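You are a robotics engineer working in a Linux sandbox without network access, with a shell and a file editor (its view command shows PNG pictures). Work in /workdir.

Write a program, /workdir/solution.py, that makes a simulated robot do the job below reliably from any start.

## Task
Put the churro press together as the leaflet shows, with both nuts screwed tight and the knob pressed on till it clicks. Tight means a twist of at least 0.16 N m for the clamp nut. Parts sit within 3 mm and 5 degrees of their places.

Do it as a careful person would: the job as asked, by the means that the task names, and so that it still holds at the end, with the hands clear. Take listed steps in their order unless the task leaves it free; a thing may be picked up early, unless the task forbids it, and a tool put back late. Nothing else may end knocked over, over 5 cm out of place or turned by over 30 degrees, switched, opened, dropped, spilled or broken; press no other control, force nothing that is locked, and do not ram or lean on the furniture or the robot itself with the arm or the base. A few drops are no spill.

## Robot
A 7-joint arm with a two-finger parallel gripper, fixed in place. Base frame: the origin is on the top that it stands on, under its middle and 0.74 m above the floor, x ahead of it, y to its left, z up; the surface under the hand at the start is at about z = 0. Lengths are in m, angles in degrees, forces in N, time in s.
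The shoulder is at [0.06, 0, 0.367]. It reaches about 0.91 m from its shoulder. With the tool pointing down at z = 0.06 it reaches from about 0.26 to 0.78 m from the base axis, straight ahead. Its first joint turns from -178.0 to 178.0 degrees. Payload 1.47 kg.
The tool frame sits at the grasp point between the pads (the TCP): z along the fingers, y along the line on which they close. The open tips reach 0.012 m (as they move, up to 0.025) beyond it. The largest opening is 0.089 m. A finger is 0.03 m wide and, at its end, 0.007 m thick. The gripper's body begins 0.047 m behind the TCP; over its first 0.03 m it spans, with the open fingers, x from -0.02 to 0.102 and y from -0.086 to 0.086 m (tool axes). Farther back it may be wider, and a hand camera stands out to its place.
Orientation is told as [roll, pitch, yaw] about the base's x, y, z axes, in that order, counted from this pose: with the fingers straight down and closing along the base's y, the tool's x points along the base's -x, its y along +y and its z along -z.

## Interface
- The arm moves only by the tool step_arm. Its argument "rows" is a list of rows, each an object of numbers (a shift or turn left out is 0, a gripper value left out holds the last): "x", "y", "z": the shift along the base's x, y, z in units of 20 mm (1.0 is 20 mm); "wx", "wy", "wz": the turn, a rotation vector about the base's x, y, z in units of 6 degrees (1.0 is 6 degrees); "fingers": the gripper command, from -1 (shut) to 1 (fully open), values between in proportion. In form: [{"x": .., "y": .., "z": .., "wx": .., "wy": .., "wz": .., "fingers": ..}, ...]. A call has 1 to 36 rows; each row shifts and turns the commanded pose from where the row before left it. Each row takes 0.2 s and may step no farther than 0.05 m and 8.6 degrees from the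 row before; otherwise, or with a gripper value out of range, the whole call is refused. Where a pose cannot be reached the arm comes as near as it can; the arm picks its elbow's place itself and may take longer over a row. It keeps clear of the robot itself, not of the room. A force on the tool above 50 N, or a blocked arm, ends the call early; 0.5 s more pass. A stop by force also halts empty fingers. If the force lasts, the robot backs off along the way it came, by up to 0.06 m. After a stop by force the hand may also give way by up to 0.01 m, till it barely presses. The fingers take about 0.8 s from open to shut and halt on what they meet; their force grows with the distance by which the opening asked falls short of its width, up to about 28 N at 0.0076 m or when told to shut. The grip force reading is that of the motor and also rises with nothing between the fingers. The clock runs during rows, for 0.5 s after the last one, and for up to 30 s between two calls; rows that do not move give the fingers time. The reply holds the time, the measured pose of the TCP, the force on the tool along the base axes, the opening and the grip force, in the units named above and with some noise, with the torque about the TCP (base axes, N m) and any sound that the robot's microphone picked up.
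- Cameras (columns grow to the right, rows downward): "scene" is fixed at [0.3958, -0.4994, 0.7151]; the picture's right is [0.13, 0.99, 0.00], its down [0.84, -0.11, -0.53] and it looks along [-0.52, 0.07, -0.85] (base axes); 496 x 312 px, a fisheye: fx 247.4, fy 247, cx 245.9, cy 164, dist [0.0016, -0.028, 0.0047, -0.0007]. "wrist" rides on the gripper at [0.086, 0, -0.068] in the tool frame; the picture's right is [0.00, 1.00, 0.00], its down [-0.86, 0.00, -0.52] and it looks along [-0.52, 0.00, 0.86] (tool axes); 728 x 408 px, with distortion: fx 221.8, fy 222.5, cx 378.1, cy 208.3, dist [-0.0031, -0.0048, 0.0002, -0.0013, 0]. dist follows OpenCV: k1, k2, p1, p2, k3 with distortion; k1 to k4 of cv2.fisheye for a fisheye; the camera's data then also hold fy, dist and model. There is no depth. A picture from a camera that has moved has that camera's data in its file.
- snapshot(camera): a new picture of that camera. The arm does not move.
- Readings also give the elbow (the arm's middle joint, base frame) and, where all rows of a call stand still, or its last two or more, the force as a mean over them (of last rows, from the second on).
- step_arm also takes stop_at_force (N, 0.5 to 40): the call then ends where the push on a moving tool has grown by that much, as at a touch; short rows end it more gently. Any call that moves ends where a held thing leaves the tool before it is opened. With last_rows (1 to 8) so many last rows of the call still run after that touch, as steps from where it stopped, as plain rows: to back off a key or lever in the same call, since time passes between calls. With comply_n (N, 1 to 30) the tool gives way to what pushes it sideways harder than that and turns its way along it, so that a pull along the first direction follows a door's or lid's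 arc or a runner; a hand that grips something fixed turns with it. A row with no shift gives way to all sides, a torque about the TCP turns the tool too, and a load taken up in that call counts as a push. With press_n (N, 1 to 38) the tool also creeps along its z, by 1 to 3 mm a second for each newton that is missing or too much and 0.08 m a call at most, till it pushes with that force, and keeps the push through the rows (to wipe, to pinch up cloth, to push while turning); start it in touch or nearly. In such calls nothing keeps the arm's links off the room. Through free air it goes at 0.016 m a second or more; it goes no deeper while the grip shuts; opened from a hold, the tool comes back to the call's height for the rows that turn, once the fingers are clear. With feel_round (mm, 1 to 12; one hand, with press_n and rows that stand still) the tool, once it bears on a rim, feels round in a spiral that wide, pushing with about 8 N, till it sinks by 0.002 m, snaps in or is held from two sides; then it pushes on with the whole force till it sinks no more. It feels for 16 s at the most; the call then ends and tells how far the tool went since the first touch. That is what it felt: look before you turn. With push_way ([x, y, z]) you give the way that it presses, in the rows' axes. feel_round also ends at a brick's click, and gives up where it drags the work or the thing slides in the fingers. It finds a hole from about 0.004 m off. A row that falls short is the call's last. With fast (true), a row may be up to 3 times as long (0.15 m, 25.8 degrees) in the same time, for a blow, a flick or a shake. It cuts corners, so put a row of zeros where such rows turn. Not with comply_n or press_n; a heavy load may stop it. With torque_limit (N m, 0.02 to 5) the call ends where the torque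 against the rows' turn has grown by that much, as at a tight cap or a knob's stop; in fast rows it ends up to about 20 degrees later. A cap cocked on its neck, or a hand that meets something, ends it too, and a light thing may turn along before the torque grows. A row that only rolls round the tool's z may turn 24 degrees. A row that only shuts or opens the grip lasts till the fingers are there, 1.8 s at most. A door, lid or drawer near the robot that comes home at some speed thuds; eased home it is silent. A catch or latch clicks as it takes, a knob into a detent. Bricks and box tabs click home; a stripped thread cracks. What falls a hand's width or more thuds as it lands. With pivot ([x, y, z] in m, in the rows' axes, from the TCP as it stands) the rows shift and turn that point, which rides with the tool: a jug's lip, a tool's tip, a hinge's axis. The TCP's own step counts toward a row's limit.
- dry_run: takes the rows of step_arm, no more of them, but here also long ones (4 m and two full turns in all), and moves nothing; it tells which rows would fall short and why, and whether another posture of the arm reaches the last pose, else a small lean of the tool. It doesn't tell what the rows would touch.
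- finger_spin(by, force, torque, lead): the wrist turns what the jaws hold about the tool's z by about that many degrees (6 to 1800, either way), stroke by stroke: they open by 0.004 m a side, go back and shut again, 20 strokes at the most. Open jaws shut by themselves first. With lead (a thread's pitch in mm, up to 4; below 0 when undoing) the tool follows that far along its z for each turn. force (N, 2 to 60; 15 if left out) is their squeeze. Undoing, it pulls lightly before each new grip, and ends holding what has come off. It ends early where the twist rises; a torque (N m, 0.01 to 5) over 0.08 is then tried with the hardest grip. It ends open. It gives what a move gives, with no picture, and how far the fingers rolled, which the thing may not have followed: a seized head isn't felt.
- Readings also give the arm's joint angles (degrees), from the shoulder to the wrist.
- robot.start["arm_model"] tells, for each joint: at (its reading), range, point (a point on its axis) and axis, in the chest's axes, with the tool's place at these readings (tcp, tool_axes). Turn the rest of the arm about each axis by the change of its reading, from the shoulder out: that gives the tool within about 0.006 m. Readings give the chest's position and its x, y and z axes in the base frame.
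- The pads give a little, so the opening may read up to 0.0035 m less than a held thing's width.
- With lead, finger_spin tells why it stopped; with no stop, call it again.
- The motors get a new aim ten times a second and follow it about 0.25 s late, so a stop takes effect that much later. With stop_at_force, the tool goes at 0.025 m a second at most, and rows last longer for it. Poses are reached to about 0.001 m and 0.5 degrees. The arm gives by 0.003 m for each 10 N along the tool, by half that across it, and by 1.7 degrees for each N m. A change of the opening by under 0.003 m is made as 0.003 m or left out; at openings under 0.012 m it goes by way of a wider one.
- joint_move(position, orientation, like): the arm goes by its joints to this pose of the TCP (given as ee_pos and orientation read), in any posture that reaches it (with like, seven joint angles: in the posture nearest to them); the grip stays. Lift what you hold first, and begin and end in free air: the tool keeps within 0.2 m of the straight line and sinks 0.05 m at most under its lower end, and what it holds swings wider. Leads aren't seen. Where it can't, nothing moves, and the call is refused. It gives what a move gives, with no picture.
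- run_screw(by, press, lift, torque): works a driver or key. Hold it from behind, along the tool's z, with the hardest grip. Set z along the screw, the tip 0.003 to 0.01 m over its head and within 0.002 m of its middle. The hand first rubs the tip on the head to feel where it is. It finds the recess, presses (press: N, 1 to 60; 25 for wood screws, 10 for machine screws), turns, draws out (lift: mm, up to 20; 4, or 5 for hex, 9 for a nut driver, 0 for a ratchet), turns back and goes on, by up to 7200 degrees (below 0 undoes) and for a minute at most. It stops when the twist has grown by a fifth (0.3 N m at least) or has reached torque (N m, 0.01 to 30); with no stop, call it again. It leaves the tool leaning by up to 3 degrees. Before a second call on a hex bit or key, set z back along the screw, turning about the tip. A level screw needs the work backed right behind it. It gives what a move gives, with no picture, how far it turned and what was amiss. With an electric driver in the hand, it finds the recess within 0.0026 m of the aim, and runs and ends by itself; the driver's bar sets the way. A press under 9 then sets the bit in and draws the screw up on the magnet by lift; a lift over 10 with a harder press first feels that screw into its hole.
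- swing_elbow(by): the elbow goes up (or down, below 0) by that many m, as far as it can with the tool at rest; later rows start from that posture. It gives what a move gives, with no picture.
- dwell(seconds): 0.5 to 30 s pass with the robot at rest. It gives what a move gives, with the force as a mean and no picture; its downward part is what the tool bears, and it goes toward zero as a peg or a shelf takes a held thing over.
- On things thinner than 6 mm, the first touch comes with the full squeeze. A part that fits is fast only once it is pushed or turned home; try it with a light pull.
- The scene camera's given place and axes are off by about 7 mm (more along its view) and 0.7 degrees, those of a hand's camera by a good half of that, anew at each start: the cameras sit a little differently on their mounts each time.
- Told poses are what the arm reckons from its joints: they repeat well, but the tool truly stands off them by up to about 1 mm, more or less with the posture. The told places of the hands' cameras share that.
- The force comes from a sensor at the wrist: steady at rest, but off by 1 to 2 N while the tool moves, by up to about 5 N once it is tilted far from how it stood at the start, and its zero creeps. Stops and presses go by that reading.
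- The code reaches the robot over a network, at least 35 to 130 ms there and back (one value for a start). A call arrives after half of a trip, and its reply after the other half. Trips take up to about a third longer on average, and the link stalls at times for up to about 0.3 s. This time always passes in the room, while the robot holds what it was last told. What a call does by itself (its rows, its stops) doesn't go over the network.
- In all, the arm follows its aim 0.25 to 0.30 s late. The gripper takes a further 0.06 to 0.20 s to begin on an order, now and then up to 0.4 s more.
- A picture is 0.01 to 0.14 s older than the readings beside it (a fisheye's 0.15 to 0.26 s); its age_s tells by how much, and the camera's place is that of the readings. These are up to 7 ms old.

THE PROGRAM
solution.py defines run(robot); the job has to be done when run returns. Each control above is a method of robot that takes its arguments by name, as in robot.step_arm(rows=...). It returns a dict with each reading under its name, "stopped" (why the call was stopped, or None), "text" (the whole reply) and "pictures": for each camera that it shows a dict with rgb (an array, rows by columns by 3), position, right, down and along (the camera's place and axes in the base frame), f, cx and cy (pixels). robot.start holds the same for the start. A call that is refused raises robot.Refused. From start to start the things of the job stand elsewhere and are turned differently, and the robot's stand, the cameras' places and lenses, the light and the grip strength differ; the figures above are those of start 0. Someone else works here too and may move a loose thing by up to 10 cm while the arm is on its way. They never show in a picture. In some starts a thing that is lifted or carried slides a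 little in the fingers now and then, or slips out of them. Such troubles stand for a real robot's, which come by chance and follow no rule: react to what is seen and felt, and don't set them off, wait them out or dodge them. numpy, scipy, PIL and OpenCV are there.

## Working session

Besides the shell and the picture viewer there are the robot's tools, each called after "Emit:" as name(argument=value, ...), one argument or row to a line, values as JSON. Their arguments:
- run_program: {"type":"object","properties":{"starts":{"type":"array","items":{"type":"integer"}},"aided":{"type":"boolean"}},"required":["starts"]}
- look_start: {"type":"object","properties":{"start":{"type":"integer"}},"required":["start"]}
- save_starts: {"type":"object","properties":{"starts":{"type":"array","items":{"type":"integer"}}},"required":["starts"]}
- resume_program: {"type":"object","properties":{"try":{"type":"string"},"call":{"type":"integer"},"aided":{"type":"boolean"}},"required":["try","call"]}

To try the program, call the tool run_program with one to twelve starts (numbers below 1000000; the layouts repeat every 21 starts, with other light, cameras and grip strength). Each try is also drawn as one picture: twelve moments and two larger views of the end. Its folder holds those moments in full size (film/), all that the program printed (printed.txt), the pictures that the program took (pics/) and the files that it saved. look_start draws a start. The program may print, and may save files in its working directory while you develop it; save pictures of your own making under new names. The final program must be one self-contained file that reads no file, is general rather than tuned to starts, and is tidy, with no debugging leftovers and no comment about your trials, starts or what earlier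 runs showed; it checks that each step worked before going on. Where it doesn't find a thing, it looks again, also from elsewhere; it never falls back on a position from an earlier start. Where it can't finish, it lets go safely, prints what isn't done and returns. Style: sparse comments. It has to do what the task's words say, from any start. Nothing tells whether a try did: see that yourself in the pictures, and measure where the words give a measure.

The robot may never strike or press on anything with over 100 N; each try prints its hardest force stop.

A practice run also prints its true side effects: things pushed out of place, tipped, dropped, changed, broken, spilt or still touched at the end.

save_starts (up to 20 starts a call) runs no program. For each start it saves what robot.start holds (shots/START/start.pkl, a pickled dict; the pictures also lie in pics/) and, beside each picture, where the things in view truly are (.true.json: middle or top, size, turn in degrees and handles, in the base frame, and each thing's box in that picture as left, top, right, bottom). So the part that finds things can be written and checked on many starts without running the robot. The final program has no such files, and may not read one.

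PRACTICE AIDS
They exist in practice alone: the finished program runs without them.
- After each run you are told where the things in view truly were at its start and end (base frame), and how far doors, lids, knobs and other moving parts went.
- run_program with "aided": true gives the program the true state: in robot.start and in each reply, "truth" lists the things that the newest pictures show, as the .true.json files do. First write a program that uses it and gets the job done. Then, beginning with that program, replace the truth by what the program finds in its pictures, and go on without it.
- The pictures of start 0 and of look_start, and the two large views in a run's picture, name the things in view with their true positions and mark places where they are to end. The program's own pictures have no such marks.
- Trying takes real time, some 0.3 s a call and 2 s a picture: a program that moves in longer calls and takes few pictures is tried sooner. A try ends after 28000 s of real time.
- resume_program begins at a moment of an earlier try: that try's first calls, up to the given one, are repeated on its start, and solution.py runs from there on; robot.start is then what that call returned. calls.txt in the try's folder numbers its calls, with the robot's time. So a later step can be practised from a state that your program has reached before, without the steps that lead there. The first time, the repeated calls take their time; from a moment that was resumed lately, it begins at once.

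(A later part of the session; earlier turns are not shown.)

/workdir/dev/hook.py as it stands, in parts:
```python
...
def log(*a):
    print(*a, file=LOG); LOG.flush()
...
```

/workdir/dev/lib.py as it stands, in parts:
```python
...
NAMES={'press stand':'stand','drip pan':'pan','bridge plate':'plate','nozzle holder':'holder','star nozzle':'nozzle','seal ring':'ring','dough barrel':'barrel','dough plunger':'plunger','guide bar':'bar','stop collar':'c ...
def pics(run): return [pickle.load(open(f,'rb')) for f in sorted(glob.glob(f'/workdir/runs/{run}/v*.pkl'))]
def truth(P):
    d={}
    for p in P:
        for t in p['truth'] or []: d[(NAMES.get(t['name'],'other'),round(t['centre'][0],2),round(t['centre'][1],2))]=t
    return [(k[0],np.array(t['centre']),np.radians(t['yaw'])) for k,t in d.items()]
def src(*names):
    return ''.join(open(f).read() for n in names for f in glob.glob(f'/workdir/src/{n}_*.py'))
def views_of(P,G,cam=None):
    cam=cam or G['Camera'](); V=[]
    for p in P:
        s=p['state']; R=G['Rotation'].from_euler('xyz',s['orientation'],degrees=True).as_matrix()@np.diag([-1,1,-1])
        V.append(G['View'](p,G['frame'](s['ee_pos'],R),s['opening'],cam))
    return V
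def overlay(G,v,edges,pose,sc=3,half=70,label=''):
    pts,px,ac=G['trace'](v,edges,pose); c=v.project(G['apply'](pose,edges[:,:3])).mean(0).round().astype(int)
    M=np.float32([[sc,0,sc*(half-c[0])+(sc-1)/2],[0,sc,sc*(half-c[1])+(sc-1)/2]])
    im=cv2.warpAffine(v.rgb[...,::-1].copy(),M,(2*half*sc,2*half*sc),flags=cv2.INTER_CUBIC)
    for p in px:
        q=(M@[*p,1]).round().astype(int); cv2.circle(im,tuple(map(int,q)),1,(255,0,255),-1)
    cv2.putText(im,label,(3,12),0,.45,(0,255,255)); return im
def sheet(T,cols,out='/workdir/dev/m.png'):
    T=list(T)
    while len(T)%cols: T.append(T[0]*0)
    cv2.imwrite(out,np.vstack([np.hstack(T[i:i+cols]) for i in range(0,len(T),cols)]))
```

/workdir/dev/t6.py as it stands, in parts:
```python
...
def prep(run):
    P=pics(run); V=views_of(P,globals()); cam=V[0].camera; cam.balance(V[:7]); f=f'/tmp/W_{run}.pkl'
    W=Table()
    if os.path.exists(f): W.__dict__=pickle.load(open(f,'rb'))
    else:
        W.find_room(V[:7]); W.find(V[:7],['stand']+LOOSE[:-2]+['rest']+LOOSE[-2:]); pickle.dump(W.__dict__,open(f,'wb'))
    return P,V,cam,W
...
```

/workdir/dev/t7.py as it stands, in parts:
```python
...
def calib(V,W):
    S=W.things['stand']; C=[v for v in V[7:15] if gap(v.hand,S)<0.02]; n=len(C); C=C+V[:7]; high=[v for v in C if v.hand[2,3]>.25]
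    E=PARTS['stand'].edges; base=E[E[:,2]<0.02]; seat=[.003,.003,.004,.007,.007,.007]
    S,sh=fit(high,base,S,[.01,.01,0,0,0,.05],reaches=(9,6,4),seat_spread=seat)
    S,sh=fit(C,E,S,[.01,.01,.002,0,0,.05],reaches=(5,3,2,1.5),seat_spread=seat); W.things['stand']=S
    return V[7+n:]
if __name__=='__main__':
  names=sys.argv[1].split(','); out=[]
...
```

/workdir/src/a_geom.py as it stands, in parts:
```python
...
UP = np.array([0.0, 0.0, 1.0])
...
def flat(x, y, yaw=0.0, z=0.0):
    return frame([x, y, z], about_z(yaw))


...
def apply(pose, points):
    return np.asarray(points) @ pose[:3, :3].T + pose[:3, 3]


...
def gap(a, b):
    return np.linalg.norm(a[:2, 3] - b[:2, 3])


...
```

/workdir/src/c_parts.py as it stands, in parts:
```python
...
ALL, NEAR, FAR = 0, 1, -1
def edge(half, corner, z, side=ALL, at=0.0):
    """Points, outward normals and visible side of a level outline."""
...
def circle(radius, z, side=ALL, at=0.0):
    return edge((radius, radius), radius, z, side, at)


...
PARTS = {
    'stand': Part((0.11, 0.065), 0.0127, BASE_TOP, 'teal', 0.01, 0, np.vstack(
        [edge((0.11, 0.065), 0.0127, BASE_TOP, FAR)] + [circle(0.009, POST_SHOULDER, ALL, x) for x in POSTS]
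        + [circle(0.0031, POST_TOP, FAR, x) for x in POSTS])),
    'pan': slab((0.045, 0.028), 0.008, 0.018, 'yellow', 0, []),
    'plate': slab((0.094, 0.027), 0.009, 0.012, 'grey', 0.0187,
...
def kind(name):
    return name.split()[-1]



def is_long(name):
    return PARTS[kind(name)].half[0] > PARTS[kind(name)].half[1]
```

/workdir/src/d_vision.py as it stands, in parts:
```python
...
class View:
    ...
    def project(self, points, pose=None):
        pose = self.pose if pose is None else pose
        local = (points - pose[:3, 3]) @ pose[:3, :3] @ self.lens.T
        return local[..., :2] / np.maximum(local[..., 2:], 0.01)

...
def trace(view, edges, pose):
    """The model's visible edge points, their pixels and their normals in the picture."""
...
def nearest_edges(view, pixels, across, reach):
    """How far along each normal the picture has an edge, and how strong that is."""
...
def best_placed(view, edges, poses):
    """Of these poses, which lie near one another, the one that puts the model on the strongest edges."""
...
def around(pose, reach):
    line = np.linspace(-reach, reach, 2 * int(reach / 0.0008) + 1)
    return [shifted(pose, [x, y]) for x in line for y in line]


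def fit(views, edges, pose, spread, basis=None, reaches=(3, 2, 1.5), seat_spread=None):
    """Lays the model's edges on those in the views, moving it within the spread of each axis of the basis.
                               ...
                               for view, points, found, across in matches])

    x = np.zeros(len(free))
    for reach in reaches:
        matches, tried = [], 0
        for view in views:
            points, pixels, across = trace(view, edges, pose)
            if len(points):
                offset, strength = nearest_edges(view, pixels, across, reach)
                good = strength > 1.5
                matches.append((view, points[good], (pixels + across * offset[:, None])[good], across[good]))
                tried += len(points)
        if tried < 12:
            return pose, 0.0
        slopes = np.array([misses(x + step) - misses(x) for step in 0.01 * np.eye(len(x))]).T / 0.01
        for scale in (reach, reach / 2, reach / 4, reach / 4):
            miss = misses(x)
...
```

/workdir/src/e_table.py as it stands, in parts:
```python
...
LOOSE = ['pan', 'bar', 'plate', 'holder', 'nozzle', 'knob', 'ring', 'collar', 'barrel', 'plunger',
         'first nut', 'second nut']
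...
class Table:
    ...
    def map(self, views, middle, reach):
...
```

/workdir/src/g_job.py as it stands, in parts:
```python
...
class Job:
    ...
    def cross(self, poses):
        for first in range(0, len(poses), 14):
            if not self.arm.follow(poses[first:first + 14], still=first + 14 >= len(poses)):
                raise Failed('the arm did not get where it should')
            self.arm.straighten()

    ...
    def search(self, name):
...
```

Emit:
run_program(
  starts=[1,2],
  aided=true,
)

```text
start 1: the program ran to its end; ended at 133 s after 84 calls; force stops 0; side effects: churro pan is still touched; picture: runs/011_start1/film.png
truly, at the start (base frame, m): press stand middle [0.408, 0.029, 0.122], turned -133.0 degrees; drip pan middle [0.614, 0.191, 0.009], turned -36.0 degrees; bridge plate middle [0.513, 0.293, 0.006], turned -120.0 degrees; nozzle holder middle [0.835, 0.238, 0.022], turned 62.0 degrees; star nozzle middle [0.585, 0.011, 0.019], turned 16.0 degrees; seal ring middle [0.712, 0.222, 0.004], turned 109.0 degrees; dough barrel middle [0.5, -0.144, 0.055], turned -133.0 degrees; dough plunger middle [0.465, -0.248, 0.076], turned 97.0 degrees; stop collar middle [0.481, -0.047, 0.006], turned -51.0 degrees; clamp nut middle [0.762, 0.366, 0.008], turned -61.0 degrees; clamp nut middle [0.227, -0.016, 0.008], turned 56.0 degrees; palm knob middle [0.317, -0.184, 0.017], turned -81.0 degrees
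truly, at the end (base frame, m): press stand middle [0.408, 0.029, 0.122], turned -133.0 degrees; drip pan middle [0.409, 0.027, 0.025], turned 48.0 degrees; bridge plate middle [0.513, 0.293, 0.006], turned -120.0 degrees; nozzle holder middle [0.835, 0.238, 0.022], turned 62.0 degrees; star nozzle middle [0.585, 0.011, 0.019], turned 16.0 degrees; seal ring middle [0.712, 0.222, 0.004], turned 109.0 degrees; dough barrel middle [0.5, -0.144, 0.055], turned -133.0 degrees; dough plunger middle [0.465, -0.248, 0.076], turned 97.0 degrees; stop collar middle [0.481, -0.047, 0.006], turned -51.0 degrees; clamp nut middle [0.762, 0.366, 0.008], turned -61.0 degrees; clamp nut middle [0.227, -0.016, 0.008], turned 56.0 degrees; palm knob middle [0.317, -0.184, 0.017], turned -81.0 degrees; nozzle rest middle [0.668, 0.095, 0.016], turned 45.0 degrees; churro press leaflet middle [0.8, -0.037, 0.133], turned -135.0 degrees
         ~~~^^^^^^^^^^^^^^^
  File "solution.py", line 1191, in put_in
    self.insert(place, step.entry, step.seat)
    ~~~~~~~~~~~^^^^^^^^^^^^^^^^^^^^^^^^^^^^^^
  File "solution.py", line 1170, in insert
    raise Failed(f'the {self.name} does not go in')
<run_path>.Failed: the pan does not go in

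start 2: the program ran to its end; ended at 229 s after 159 calls; force stops 0; side effects: none; picture: runs/011_start2/film.png
truly, at the start (base frame, m): press stand middle [0.503, -0.044, 0.122], turned 138.0 degrees; drip pan middle [0.349, 0.115, 0.009], turned -53.0 degrees; bridge plate middle [0.232, -0.012, 0.006], turned -25.0 degrees; nozzle holder middle [0.189, 0.271, 0.022], turned -158.0 degrees; star nozzle middle [0.226, 0.353, 0.019], turned 34.0 degrees; seal ring middle [0.295, 0.227, 0.004], turned 31.0 degrees; dough barrel middle [0.578, -0.257, 0.055], turned 85.0 degrees; dough plunger middle [0.676, -0.152, 0.076], turned -47.0 degrees; guide bar middle [0.619, -0.345, 0.007], turned 55.0 degrees; stop collar middle [0.638, -0.001, 0.006], turned -109.0 degrees; clamp nut middle [0.315, 0.318, 0.008], turned 2.0 degrees; clamp nut middle [0.343, -0.237, 0.008], turned 35.0 degrees; palm knob middle [0.82, -0.299, 0.017], turned 112.0 degrees; churro press leaflet middle [0.537, 0.296, 0.133], turned -46.0 degrees; nozzle rest middle [0.4, 0.173, 0.016], turned 135.0 degrees
truly, at the end (base frame, m): press stand middle [0.503, -0.044, 0.122], turned 138.0 degrees; drip pan middle [0.504, -0.045, 0.024], turned -42.0 degrees; bridge plate middle [0.36, -0.037, 0.006], turned -64.0 degrees; nozzle holder middle [0.189, 0.271, 0.022], turned -158.0 degrees; star nozzle middle [0.226, 0.353, 0.019], turned 34.0 degrees; seal ring middle [0.295, 0.227, 0.004], turned 31.0 degrees; dough barrel middle [0.578, -0.257, 0.055], turned 85.0 degrees; dough plunger middle [0.676, -0.152, 0.076], turned -47.0 degrees; guide bar middle [0.619, -0.345, 0.007], turned 55.0 degrees; stop collar middle [0.638, -0.001, 0.006], turned -109.0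 degrees; clamp nut middle [0.343, -0.237, 0.008], turned 35.0 degrees; palm knob middle [0.82, -0.299, 0.017], turned 112.0 degrees; nozzle rest middle [0.4, 0.173, 0.016], turned 135.0 degrees; churro press leaflet middle [0.537, 0.296, 0.133], turned -46.0 degrees
it_part
    self.take(step.name)
    ~~~~~~~~~^^^^^^^^^^^
  File "solution.py", line 1286, in f
    try: r = old(self, *a, **k)
             ~~~^^^^^^^^^^^^^^^
  File "solution.py", line 1122, in take
    raise Failed(f'the {name} could not be taken')
<run_path>.Failed: the plate could not be taken
```

```bash
cd /workdir; sed -n '/< get_bear/,$p' runs/011_start1/log.txt | cut -c1-250 | head -70; grep -v '^   #' runs/011_start2/log.txt | cut -c1-200 | head -70
```

```text
< get_bearings None (<407.7 29.3 0.0 h47.3 t0.0> <3.0 0.5 -1.0 h0.2 t0.5>)
> fit_part pan
> take pan
> hover_over pan
   #33 dry every row is in reach
   #34 step_ 14 t 69.9 [0.5622, 0.1317, 0.2859] [0.3, -0.2, 173.7] F [-0.2, 0.0, 0.4] M [0.0, -0.04, 0.0] op 0.0887 0.1 J [7, 12, 9, 109, -2, 59, 23] 
   #35 step_ 5 t 71.5 [0.6002, 0.1706, 0.2795] [0.2, 0.1, 144.1] F [0.2, 0.0, 0.1] M [0.0, 0.03, -0.01] op 0.0887 0.0 J [12, 21, 6, 98, -3, 62, 55] 
   #36 picture v010
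   #37 step_ 1 t 73.9 [0.6001, 0.1705, 0.2795] [0.2, 0.1, 144.2] F [0.0, 0.0, 0.0] M [0.0, 0.01, -0.01] op 0.0209 0.1 J [12, 21, 6, 98, -3, 62, 55] 
   #38 step_ 6 t 75.7 [0.6001, 0.1708, 0.0904] [0.2, 0.1, 144.2] F [0.0, 0.1, 0.4] M [-0.01, 0.0, 0.0] op 0.0209 0.1 J [14, 38, 4, 105, -5, 37, 57] 
   #39 picture v011
> locate v11 pan
< locate <613.1 192.1 0.0 h143.6 t0.0>
< hover_over (<597.4 170.8 31.7 h-36.4 t0.0> ((0 0.0265) 3.142 0.003 0.007 0.018 True) True)
> close_on pan (<597.4 170.8 31.7 h-36.4 t0.0> ((0 0.0265) 3.142 0.003 0.007 0.018 True) True)
   #40 step_ 1 t 76.6 [0.5979, 0.1709, 0.0768] [0.1, 0.1, 143.7] F [0.1, 0.3, 0.3] M [-0.05, 0.01, -0.01] op 0.0209 0.1 J [14, 40, 4, 105, -5, 35, 57] 
   #41 step_ 13 4 t 79.8 [0.5973, 0.1707, 0.0307] [0.1, 0.1, 143.7] F [0.1, 0.0, 0.3] M [0.0, 0.02, 0.0] op 0.0209 0.1 J [14, 46, 3, 103, -5, 31, 57] 
   #42 step_ 1 t 81.0 [0.5972, 0.1705, 0.0306] [-0.2, -0.2, 143.7] F [0.0, 0.1, 0.4] M [-0.01, 0.02, 0.0] op 0.0029 25.5 J [14, 46, 4, 104, -5, 30, 57] 
   #43 picture v012
  fit_held <-0.3 -26.2 31.1 h-179.6 t2.0> 0.76
   #44 step_ 4 t 82.6 [0.5975, 0.1704, 0.0747] [-0.2, -0.2, 143.7] F [0.2, 0.2, -0.4] M [-0.03, 0.04, 0.0] op 0.0029 24.8 J [14, 40, 4, 105, -4, 35, 56] 
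< close_on True <-0.7 -26.0 30.7 h-179.8 t0.3>
< take None
> turn_for pan
< turn_for 3.142
> put_in pan 3.142
   #45 step_ 14 t 86.3 [0.4953, 0.0582, 0.3285] [-0.2, -0.3, -163.0] F [-0.1, 0.2, -0.2] M [-0.03, -0.02, -0.01] op 0.0029 24.9 J [4, -5, 3, 123, 0, 63, -10] 
   #46 step_ 5 t 87.9 [0.4274, 0.0121, 0.3289] [-0.3, -0.3, -132.7] F [0.3, 0.2, -0.1] M [-0.03, 0.04, 0.0] op 0.0029 24.5 J [5, -19, -2, 136, -1, 64, -44] 
   #47 step_ 8 t 90.0 [0.4271, 0.0121, 0.0754] [-0.3, -0.3, -132.7] F [-0.2, 0.0, -0.1] M [-0.01, -0.02, 0.0] op 0.0029 24.7 J [4, 16, -2, 149, 2, 15, -47] 
   #48 picture v013
> check_held v13
  fit_held <1.5 -26.1 29.1 h-179.5 t1.2> 0.84
  fit_held <-0.8 -26.3 35.7 h-179.3 t2.4> 0.71
< check_held None <1.1 -26.0 28.7 h-179.7 t0.6>
   #49 step_ 4 t 91.6 [0.4263, 0.0109, 0.0606] [-0.4, 0.3, -132.3] F [0.1, 0.0, 0.0] M [-0.01, 0.01, 0.0] op 0.0029 25.0 J [3, 19, -1, 149, 3, 12, -49] 
   #50 step_ 1 t 92.4 [0.4248, 0.0107, 0.0624] [0.0, 0.7, -132.3] F [0.1, 0.1, -0.2] M [-0.02, 0.01, 0.0] op 0.0029 25.2 J [2, 18, 0, 150, 4, 11, -49] 
> lower <407.7 29.3 16.0 h-132.7 t0.0> 0.021 0.016
   #51 step_ 16 2.5 t 94.4 [0.4255, 0.0103, 0.0503] [0.0, 0.6, -132.3] F [0.3, -0.1, 0.8] M [-0.06, 0.05, 0.01] op 0.0029 25.2 J [2, 21, 0, 149, 4, 9, -49] ["stopped in row 7: the force on the tool changed by as much as was asked; the commanded pose 
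< lower False <407.3 28.8 21.6 h-132.6 t0.2>
   #52 step_ 1 t 95.2 [0.4271, 0.0107, 0.0523] [0.0, 0.7, -132.3] F [0.2, 0.2, 0.2] M [-0.05, 0.02, -0.01] op 0.0029 24.8 J [2, 21, 0, 149, 4, 10, -49] 
> lower <408.9 29.3 16.0 h-132.7 t0.0> 0.021 0.016
   #53 step_ 14 2.5 t 96.6 [0.427, 0.0105, 0.0502] [0.0, 0.6, -132.3] F [0.0, 0.1, 0.6] M [-0.06, 0.02, 0.0] op 0.0029 24.8 J [2, 21, 0, 149, 4, 9, -49] ["stopped in row 4: the force on the tool changed by as much as was asked; the commanded pose now
< lower False <408.8 29.0 21.5 h-132.6 t0.2>
   #54 step_ 1 t 97.4 [0.4266, 0.0112, 0.0523] [-0.4, 0.9, -132.8] F [-0.2, -0.7, -0.2] M [-0.05, 0.03, 0.03] op 0.0029 25.6 J [1, 21, 1, 149, 4, 10, -50] 
> lower <408.3 30.3 16.0 h-132.7 t0.0> 0.021 0.016
   #55 step_ 14 2.5 t 98.9 [0.4265, 0.012, 0.0506] [-0.4, 0.9, -132.7] F [-0.2, -0.2, 0.6] M [-0.07, 0.05, 0.04] op 0.0029 24.9 J [2, 21, 1, 149, 4, 9, -49] ["stopped in row 5: the force on the tool changed by as much as was asked; the commanded pose
< lower False <408.4 30.9 22.1 h-133.0 t0.4>
   #56 step_ 1 t 99.7 [0.4255, 0.012, 0.0527] [0.0, 0.6, -132.2] F [0.5, 0.0, -0.1] M [-0.03, 0.02, -0.02] op 0.0029 24.6 J [3, 21, 0, 149, 3, 10, -49] 
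> lower <407.1 30.3 16.0 h-132.7 t0.0> 0.021 0.016
   #57 step_ 14 2.5 t 101.3 [0.4254, 0.0117, 0.0502] [0.0, 0.5, -132.2] F [0.1, -0.1, 1.0] M [-0.04, 0.05, -0.01] op 0.0029 25.7 J [3, 21, 0, 149, 3, 9, -49] ["stopped in row 5: the force on the tool changed by as much as was asked; the commanded pos
< lower False <407.1 30.2 21.5 h-132.5 t0.2>
   #58 step_ 1 t 102.1 [0.4244, 0.0104, 0.0521] [0.0, 0.6, -132.2] F [0.1, 0.0, -0.1] M [-0.01, 0.0, 0.0] op 0.0029 24.5 J [2, 21, 0, 150, 3, 9, -49] 
> lower <406.5 29.3 16.0 h-132.7 t0.0> 0.021 0.016
   #59 step_ 14 2.5 t 103.6 [0.4245, 0.0103, 0.0501] [0.0, 0.5, -132.2] F [-0.1, 0.1, 0.6] M [-0.07, 0.02, 0.0] op 0.0029 25.2 J [2, 21, 0, 149, 3, 9, -49] ["stopped in row 5: the force on the tool changed by as much as was asked; the commanded pose 
< lower False <406.2 28.8 21.4 h-132.5 t0.2>
   #60 step_ 1 t 104.4 [0.4253, 0.0093, 0.0521] [-0.4, 0.9, -132.7] F [0.1, 0.2, -0.2] M [-0.03, 0.01, -0.01] op 0.0029 25.1 J [1, 21, 1, 149, 4, 10, -50] 
> lower <407.1 28.3 16.0 h-132.7 t0.0> 0.021 0.016
   #61 step_ 14 2.5 t 105.8 [0.4258, 0.0096, 0.0505] [-0.3, 0.8, -132.7] F [0.1, 0.2, 0.5] M [-0.07, 0.01, 0.0] op 0.0029 25.4 J [1, 21, 0, 149, 4, 9, -50] ["stopped in row 4: the force on the tool changed by as much as was asked; the commanded pose 
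< lower False <407.7 28.4 21.9 h-133.0 t0.3>
   #62 step_ 1 t 106.6 [0.4264, 0.0098, 0.0524] [-0.6, 0.5, -132.2] F [0.1, 0.2, 0.0] M [-0.04, 0.01, -0.01] op 0.0029 25.0 J [1, 21, 0, 149, 4, 11, -50] 
> lower <408.3 28.3 16.0 h-132.7 t0.0> 0.021 0.016
   #63 step_ 14 2.5 t 108.2 [0.4264, 0.0096, 0.05] [-0.7, 0.4, -132.2] F [0.3, 0.1, 0.5] M [-0.03, 0.03, 0.0] op 0.0029 24.5 J [1, 21, 0, 149, 4, 10, -50] ["stopped in row 5: the force on the tool changed by as much as was asked; the commanded pose n
< lower False <407.8 28.3 21.6 h-132.5 t0.6>
   #64 step_ 1 t 108.9 [0.4278, 0.0109, 0.0523] [0.1, 0.4, -132.2] F [-0.1, 0.1, 0.0] M [-0.05, 0.01, 0.0] op 0.0029 24.6 J [3, 21, -1, 149, 3, 10, -48] 
> lower <410.1 29.3 16.0 h-132.7 t0.0> 0.021 0.016
   #65 step_ 14 2.5 t 110.5 [0.4278, 0.0111, 0.0499] [0.0, 0.4, -132.2] F [0.2, 0.1, 0.6] M [-0.04, 0.04, -0.01] op 0.0029 25.0 J [3, 21, -1, 149, 3, 10, -48] ["stopped in row 5: the force on the tool changed by as much as was asked; the commanded po
< lower False <409.5 29.5 21.2 h-132.5 t0.2>
   #66 step_ 1 t 111.4 [0.4272, 0.0113, 0.0525] [0.0, 0.7, -132.5] F [-1.9, -2.7, 1.0] M [-0.09, 0.07, 0.03] op 0.0029 25.0 J [2, 21, 0, 149, 3, 10, -49] 
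> lower <409.6 30.7 16.0 h-132.7 t0.0> 0.021 0.016
   #67 step_ 14 2.5 t 113.2 [0.4271, 0.0112, 0.0504] [0.0, 0.7, -132.5] F [-0.8, -0.6, 0.6] M [-0.07, 0.07, 0.01] op 0.0029 24.9 J [2, 21, 0, 149, 3, 9, -49] ["stopped in row 6: the force on the tool changed by as much as was asked; the commanded pos
> get_bearings
> survey
   REFUSED joint_move it found no way there; nothing moved
< survey (v0 v1 v2 v3 v4 v5 v6)
< get_bearings None (<503.3 -44.4 0.0 h137.8 t0.0> <3.0 -3.7 3.1 h0.3 t0.3>)
> fit_part pan
> take pan
> hover_over pan
> locate v11 pan
< locate <348.8 114.6 0.0 h127.0 t0.0>
< hover_over (<327.7 98.6 31.7 h-53.0 t0.0> ((0 0.0265) 3.142 0.003 0.007 0.018 True) True)
> close_on pan (<327.7 98.6 31.7 h-53.0 t0.0> ((0 0.0265) 3.142 0.003 0.007 0.018 True) True)
  fit_held <-2.7 -26.6 32.5 h-179.8 t0.4> 0.72
< close_on True <-2.7 -26.4 32.1 h180.0 t0.2>
< take None
> turn_for pan
< turn_for 0
> put_in pan 0
> check_held v13
  fit_held <-2.5 -26.7 33.2 h-179.6 t1.4> 0.78
  fit_held <-2.5 -26.7 33.2 h-179.6 t1.4> 0.78
< check_held None <-2.5 -26.5 32.8 h-179.8 t0.8>
> lower <503.3 -44.4 16.0 h137.8 t0.0> 0.021 0.016
< lower False <503.3 -44.8 19.2 h138.0 t0.5>
> lower <504.5 -44.4 16.0 h137.8 t0.0> 0.021 0.016
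< lower False <504.8 -44.1 18.7 h137.4 t0.2>
> lower <503.9 -43.3 16.0 h137.8 t0.0> 0.021 0.016
< lower False <502.8 -43.5 15.2 h137.9 t0.2>
< put_in None
> verify pan
< verify (<504.7 -45.5 16.0 h138.0 t0.0> 0.8095)
< fit_part None
> fit_part plate
> take plate
> hover_over plate
> locate v16 plate
< locate <232.3 -11.9 0.0 h154.8 t0.0>
< hover_over (<252.1 -21.3 26.5 h-25.2 t10.0> ((-0.02333 0) 3.142 0.054 0.002 0.011 False) False)
> close_on plate (<252.1 -21.3 26.5 h-25.2 t10.0> ((-0.02333 0) 3.142 0.054 0.002 0.011 False) False)
  fit_held <-17.0 0.1 29.4 h-180.0 t9.9> 0.87
< close_on True <-17.0 0.1 29.5 h180.0 t9.9>
> set_aside
< set_aside None
> hover_over plate
> locate v19 plate
< locate <336.5 -48.7 0.0 h116.4 t0.0>
< hover_over (<319.3 -57.2 27.0 h-63.6 t0.0> ((0 0.0191) 3.142 0.0158 0.002 0.011 True) True)
> close_on plate (<319.3 -57.2 27.0 h-63.6 t0.0> ((0 0.0191) 3.142 0.0158 0.002 0.011 True) True)
< close_on False <-17.0 0.1 29.5 h180.0 t9.9>
> hover_over plate
> locate v21 plate
< locate <339.6 -46.7 0.0 h116.6 t0.0>
< hover_over (<322.5 -55.3 27.0 h-63.4 t0.0> ((0 0.0191) 3.142 0.0158 0.002 0.011 True) True)
> close_on plate (<322.5 -55.3 27.0 h-63.4 t0.0> ((0 0.0191) 3.142 0.0158 0.002 0.011 True) True)
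< close_on False <-17.0 0.1 29.5 h180.0 t9.9>
> hover_over plate
> locate v23 plate
< locate <343.0 -45.4 0.0 h116.4 t0.0>
< hover_over (<325.9 -53.9 27.0 h-63.6 t0.0> ((0 0.0191) 3.142 0.0158 0.002 0.011 True) True)
> close_on plate (<325.9 -53.9 27.0 h-63.6 t0.0> ((0 0.0191) 3.142 0.0158 0.002 0.011 True) True)
< close_on False <-17.0 0.1 29.5 h180.0 t9.9>
> hover_over plate
> locate v25 plate
< locate <346.2 -44.2 0.0 h116.5 t0.0>
< hover_over (<329.1 -52.7 27.0 h-63.5 t0.0> ((0 0.0191) 3.142 0.0158 0.002 0.011 True) True)
> close_on plate (<329.1 -52.7 27.0 h-63.5 t0.0> ((0 0.0191) 3.142 0.0158 0.002 0.011 True) True)
< close_on False <-17.0 0.1 29.5 h180.0 t9.9>
> hover_over plate
> locate v27 plate
< locate <349.7 -42.3 0.0 h116.4 t0.0>
```

```bash
cd /workdir/dev; cat > ov.py <<'E'
# ov.py cols scale half run:idx:name[:mode] ...   mode: h = as held, t = table/fitted pose, f = refit free
from lib import *
exec(src('a','b','c','d','e','f','g'))
def load(run,i):
    run=glob.glob(f'/workdir/runs/{run}')[0].split('/')[-1]
    p=pickle.load(open(f'/workdir/runs/{run}/v{i:03d}.pkl','rb')); v=views_of([p],globals())[0]
    v.camera.error=p['job']['error']; v.camera.cast=p['job']['cast']; v.p=p; v.job=p['job']
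    v.things={**p['job']['table']['things'],**p['job']['table']['fitted']}; return v
if __name__=='__main__':
    cols,sc,half=map(int,sys.argv[1:4]); out=[]
    for a in sys.argv[4:]:
        run,idx,name,*mode=a.split(':')
        for i in map(int,idx.split(',')):
            v=load(run,i); n=name.replace('_',' '); E=PARTS[kind(n)].edges
            pose=v.hand@v.job['held'] if v.job['holding'] and v.job['name']==n else v.things[n]
            if 'f' in mode: pose,sh=fit([v],E,best_placed(v,E,around(pose,.005)),[.004,.004,0,0,0,.05*is_long(n)])
            out.append(overlay(globals(),v,E,pose,sc,half,f'{run}:{i}'))
    sheet(out,cols)
E
python3 ov.py 3 3 100 011_start2:11,12,13,14:pan:f 011_start2:19,20:plate:f; grep -A8 -m2 'close_on plate' ../runs/011_start2/log.txt | cut -c1-420 | tail -14
```

```text
  fit_held <-17.0 0.1 29.4 h-180.0 t9.9> 0.87
   #72 step_ 4 t 122.8 [0.2518, -0.0204, 0.0717] [0.2, -9.9, 154.9] F [0.5, 0.1, -2.8] M [-0.03, 0.02, 0.01] op 0.054 28.4 J [8, -1, -14, 175, 11, 15, 8] 
< close_on True <-17.0 0.1 29.5 h180.0 t9.9>
> set_aside
--
> close_on plate (<319.3 -57.2 27.0 h-63.6 t0.0> ((0 0.0191) 3.142 0.0158 0.002 0.011 True) True)
   #87 step_ 1 t 140.5 [0.3193, -0.0576, 0.0713] [0.0, -0.3, 116.1] F [0.2, -0.3, 0.0] M [0.04, 0.03, 0.01] op 0.0268 0.0 J [-16, 6, 3, 169, -1, 5, 52] 
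   #88 step_ 13 4 t 143.7 [0.3194, -0.0574, 0.0271] [0.1, 0.1, 116.5] F [-0.2, 0.0, 0.4] M [0.0, -0.02, 0.01] op 0.0268 0.0 J [-12, 20, -1, 166, -2, -6, 53] 
   #89 step_ 1 t 144.9 [0.3193, -0.0573, 0.0269] [0.3, 0.1, 116.5] F [-0.1, -0.5, 0.3] M [0.1, 0.09, 0.04] op 0.0079 22.0 J [-11, 20, -1, 166, -2, -6, 53] 
   #90 step_ 1 t 146.1 [0.3193, -0.0573, 0.0269] [0.3, 0.1, 116.5] F [0.3, -0.1, 0.2] M [0.0, 0.04, 0.0] op 0.0268 0.0 J [-11, 20, -1, 166, -2, -6, 53] 
   #91 step_ 2 t 147.3 [0.3186, -0.0572, 0.0873] [0.2, 0.1, 116.5] F [0.2, -0.5, 0.0] M [0.08, 0.03, 0.0] op 0.0268 0.0 J [-12, 1, -1, 170, -1, 10, 52] 
< close_on False <-17.0 0.1 29.5 h180.0 t9.9>
> hover_over plate
   #92 dry every row is in reach
```

View /workdir/dev/m.png

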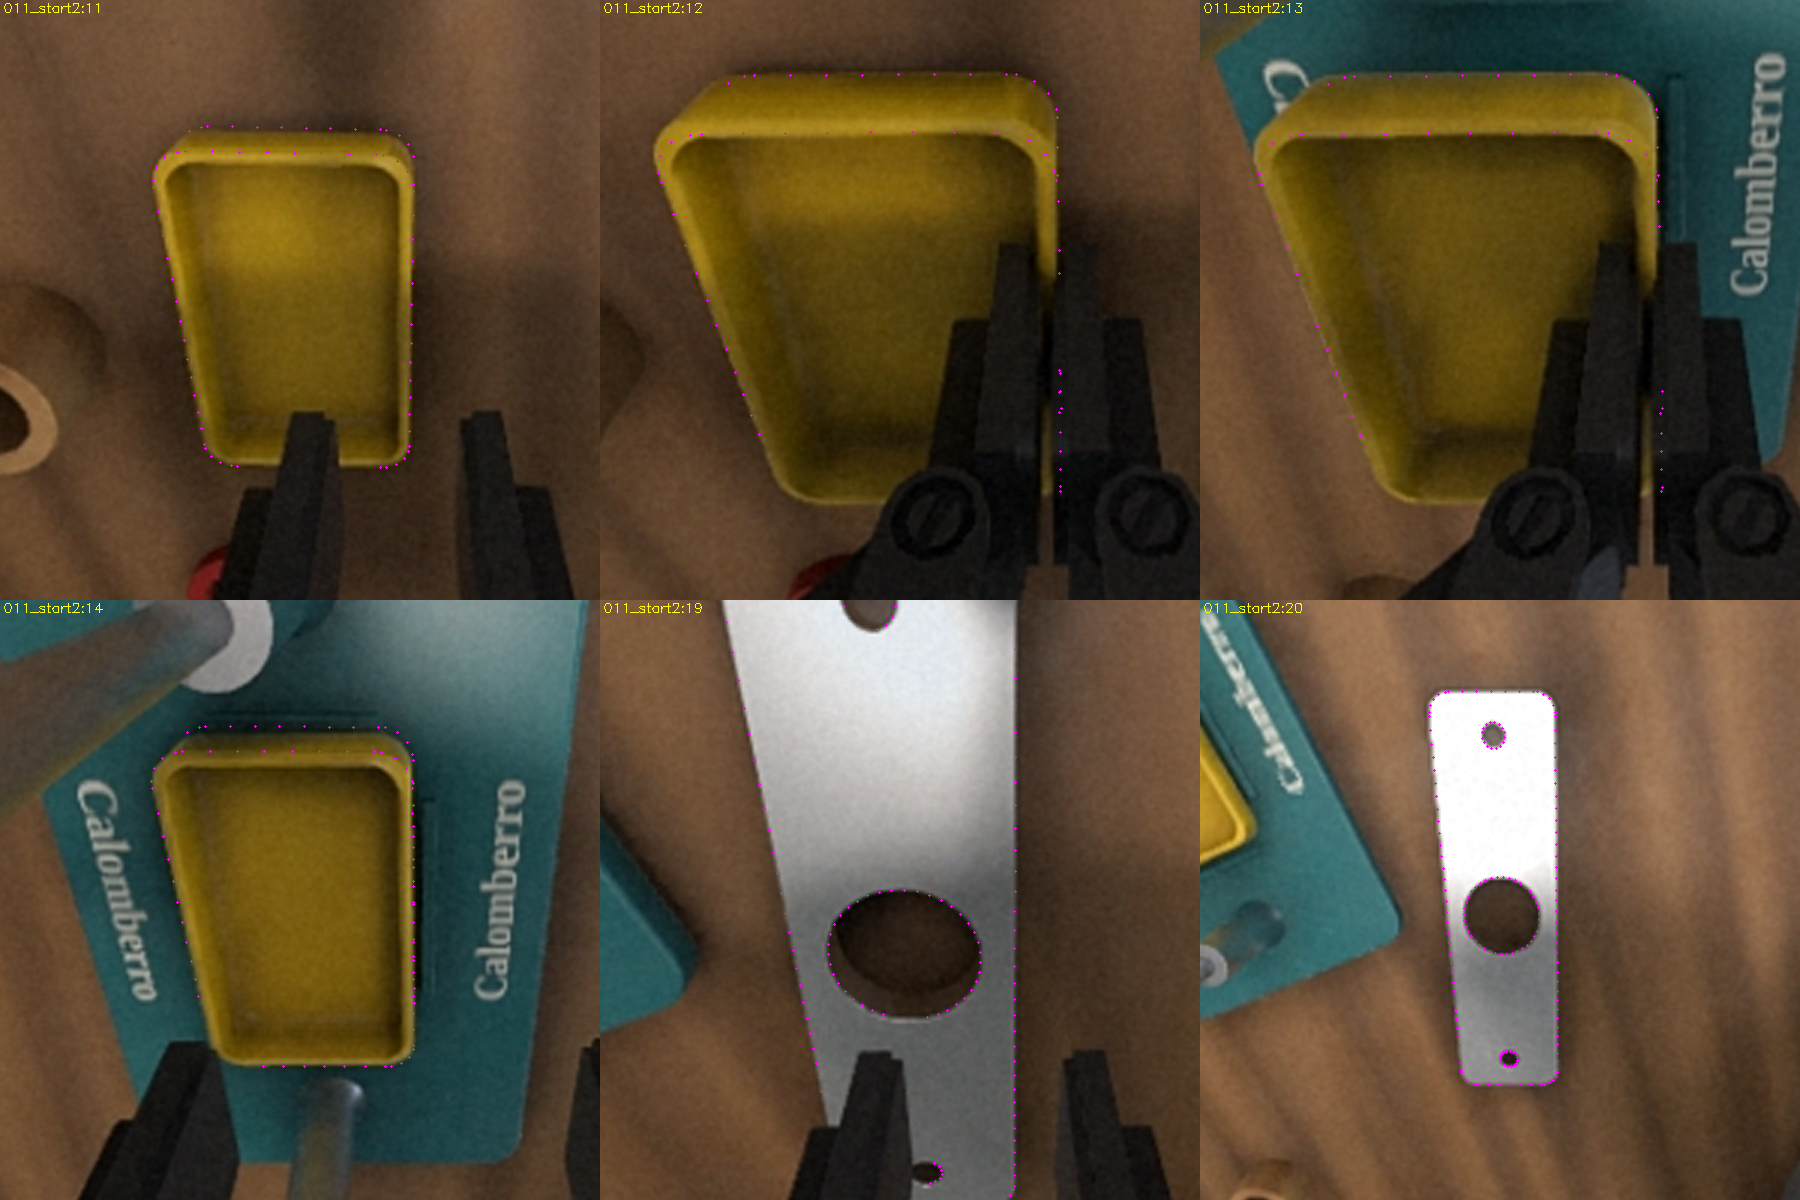

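```bash
cd /workdir/dev; cat > tune.py <<'E'
from ov import *
import re
def gather(name,runs):
    """(view, pose) for the hover and grasp pictures of this part"""
    out=[]
    for run in runs:
        L=open(f'/workdir/runs/{run}/log.txt').read().split('\n'); cur=None
        for k,l in enumerate(L):
            m=re.match(r'> locate v(\d+) (.*)',l)
            if m and kind(m[2])==name and 'None' not in L[k+1]:
                v=load(run,int(m[1])); x,y,z,h=map(float,re.findall(r'-?[\d.]+',L[k+1])[:4]); v.what='hover'; out.append((v,flat(x/1e3,y/1e3,np.radians(h),z/1e3)))
            m=re.match(r'> close_on (.*?) \(',l)
            if m: cur=m[1] if kind(m[1])==name else None
            if l.startswith('< close_on'): cur=None
            m=re.search(r'picture v(\d+)',l)
            if m and cur:
                v=load(run,int(m[1])); v.what='grasp'; out.append((v,v.things[cur]))
    return out
def build(spec): return np.vstack([edge(*s) if not np.isscalar(s[0]) else circle(*s) for s in spec]), np.concatenate([[i]*len(edge(*s) if not np.isscalar(s[0]) else circle(*s)) for i,s in enumerate(spec)])
def tune(name,spec,data,freez=None,show=True):
    E0,comp=build(spec); K=len(spec); d=np.zeros((K,2)); lg=is_long(name)
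    poses=[best_placed(v,E0,around(p,.004)) for v,p in data]
    for it,reach in enumerate((3,3,2,2,1.5)):
        E=E0.copy(); E[:,:3]+=E0[:,3:6]*d[comp,:1]+UP*d[comp,1:]
        H=np.zeros((2*K,2*K)); g=np.zeros(2*K); res=[]
        for i,(v,_) in enumerate(data):
            poses[i],sh=fit([v],E,poses[i],[.004,.004,0,0,0,.05*lg],reaches=(reach,)); P=poses[i]
            EE=np.c_[E]; pts,px,ac=trace(v,EE,P); idx=[np.flatnonzero((E[:,:3]==q).all(1))[0] for q in pts]
            if len(idx)<10 or sh<.3: continue
            off,st=nearest_edges(v,px,ac,reach); w=(st>1.5)/(1+(off/(reach/3))**2)
            def der(dp): return ((v.project(apply(P,pts+dp*1e-4))-px)*ac).sum(1)*10 # px per mm
            Jr,Jz=der(E[idx,3:6]),der(UP); J=np.zeros((len(idx),2*K)); J[np.arange(len(idx)),2*comp[idx]]=Jr; J[np.arange(len(idx)),2*comp[idx]+1]=Jz
            B=np.c_[der(np.array([1.,0,0])),der(np.array([0,1.,0])),der(np.cross(UP,pts)*10)*lg]
            A=B.T*w; Pm=np.diag(w)-A.T@np.linalg.solve(A@B+1e-3*np.eye(3),A); H+=J.T@Pm@J; g+=J.T@Pm@off
            res.append((v.what,sh,[np.mean(abs(off[comp[idx]==k])<.6) if (comp[idx]==k).any() else np.nan for k in range(K)],[np.median(st[comp[idx]==k]) if (comp[idx]==k).any() else np.nan for k in range(K)]))
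        pr=np.tile([3.,3.],K)
        if freez is not None: pr[1::2]=[3 if k in freez else 1e6 for k in range(K)]
        d+=np.linalg.solve(H+np.diag(pr),g-pr*d.ravel()*1e3).reshape(K,2)*1e-3
    print(name,len(res),'views; dr,dz mm:',(d*1e3).round(2).tolist())
    for what in('hover','grasp'):
        r=[x for x in res if x[0]==what]
        if r: print('  ',what,len(r),'share %.2f'%np.mean([x[1] for x in r]),np.nanmean([x[2] for x in r],0).round(2),'strength',np.nanmedian([x[3] for x in r],0).round(1))
    return E,poses
def old_hovers(name):
    import t7
    out=[]
    for run in ['010_start12','010_start14','010_start15','010_start16','010_start18','010_start19']:
        P,V,cam,W=t7.prep(run); H=t7.calib(V,W)
        for n in LOOSE:
            if kind(n)==name:
                T=[x for x in truth(P) if x[0]==name]; b=min(T,key=lambda x:np.linalg.norm(x[1][:2]-W.things[n][:2,3])); pose=flat(*b[1][:2],b[2]*is_long(n),0.004*(name=='nozzle' and b[1][2]>.021))
                v=min(H,key=lambda v:gap(v.hand,pose)); v.what='hover'
                if gap(v.hand,pose)<.1: out.append((v,pose))
    return out
E
cat > t8.py <<'E'
from tune import *
data=gather('pan',['011_start1','011_start2'])+old_hovers('pan')
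E,P=tune('pan',[((0.045,0.028),0.008,0.018,FAR), ((0.042,0.025),0.005,0.018,NEAR), ((0.044,0.027),0.007,0.001,NEAR)],data)
sheet([overlay(globals(),v,E,p,3,100) for (v,_),p in list(zip(data,P))[:6]],3)
E
python3 t8.py
```

```text
pan 10 views; dr,dz mm: [[0.11, -0.71], [0.15, -0.99], [0.91, 1.23]]
   hover 8 share 0.97 [0.99 0.92 0.96] strength [19.9 14.4 12.1]
   grasp 2 share 0.84 [0.97 0.7  0.77] strength [17.1 12.9 10.1]
```

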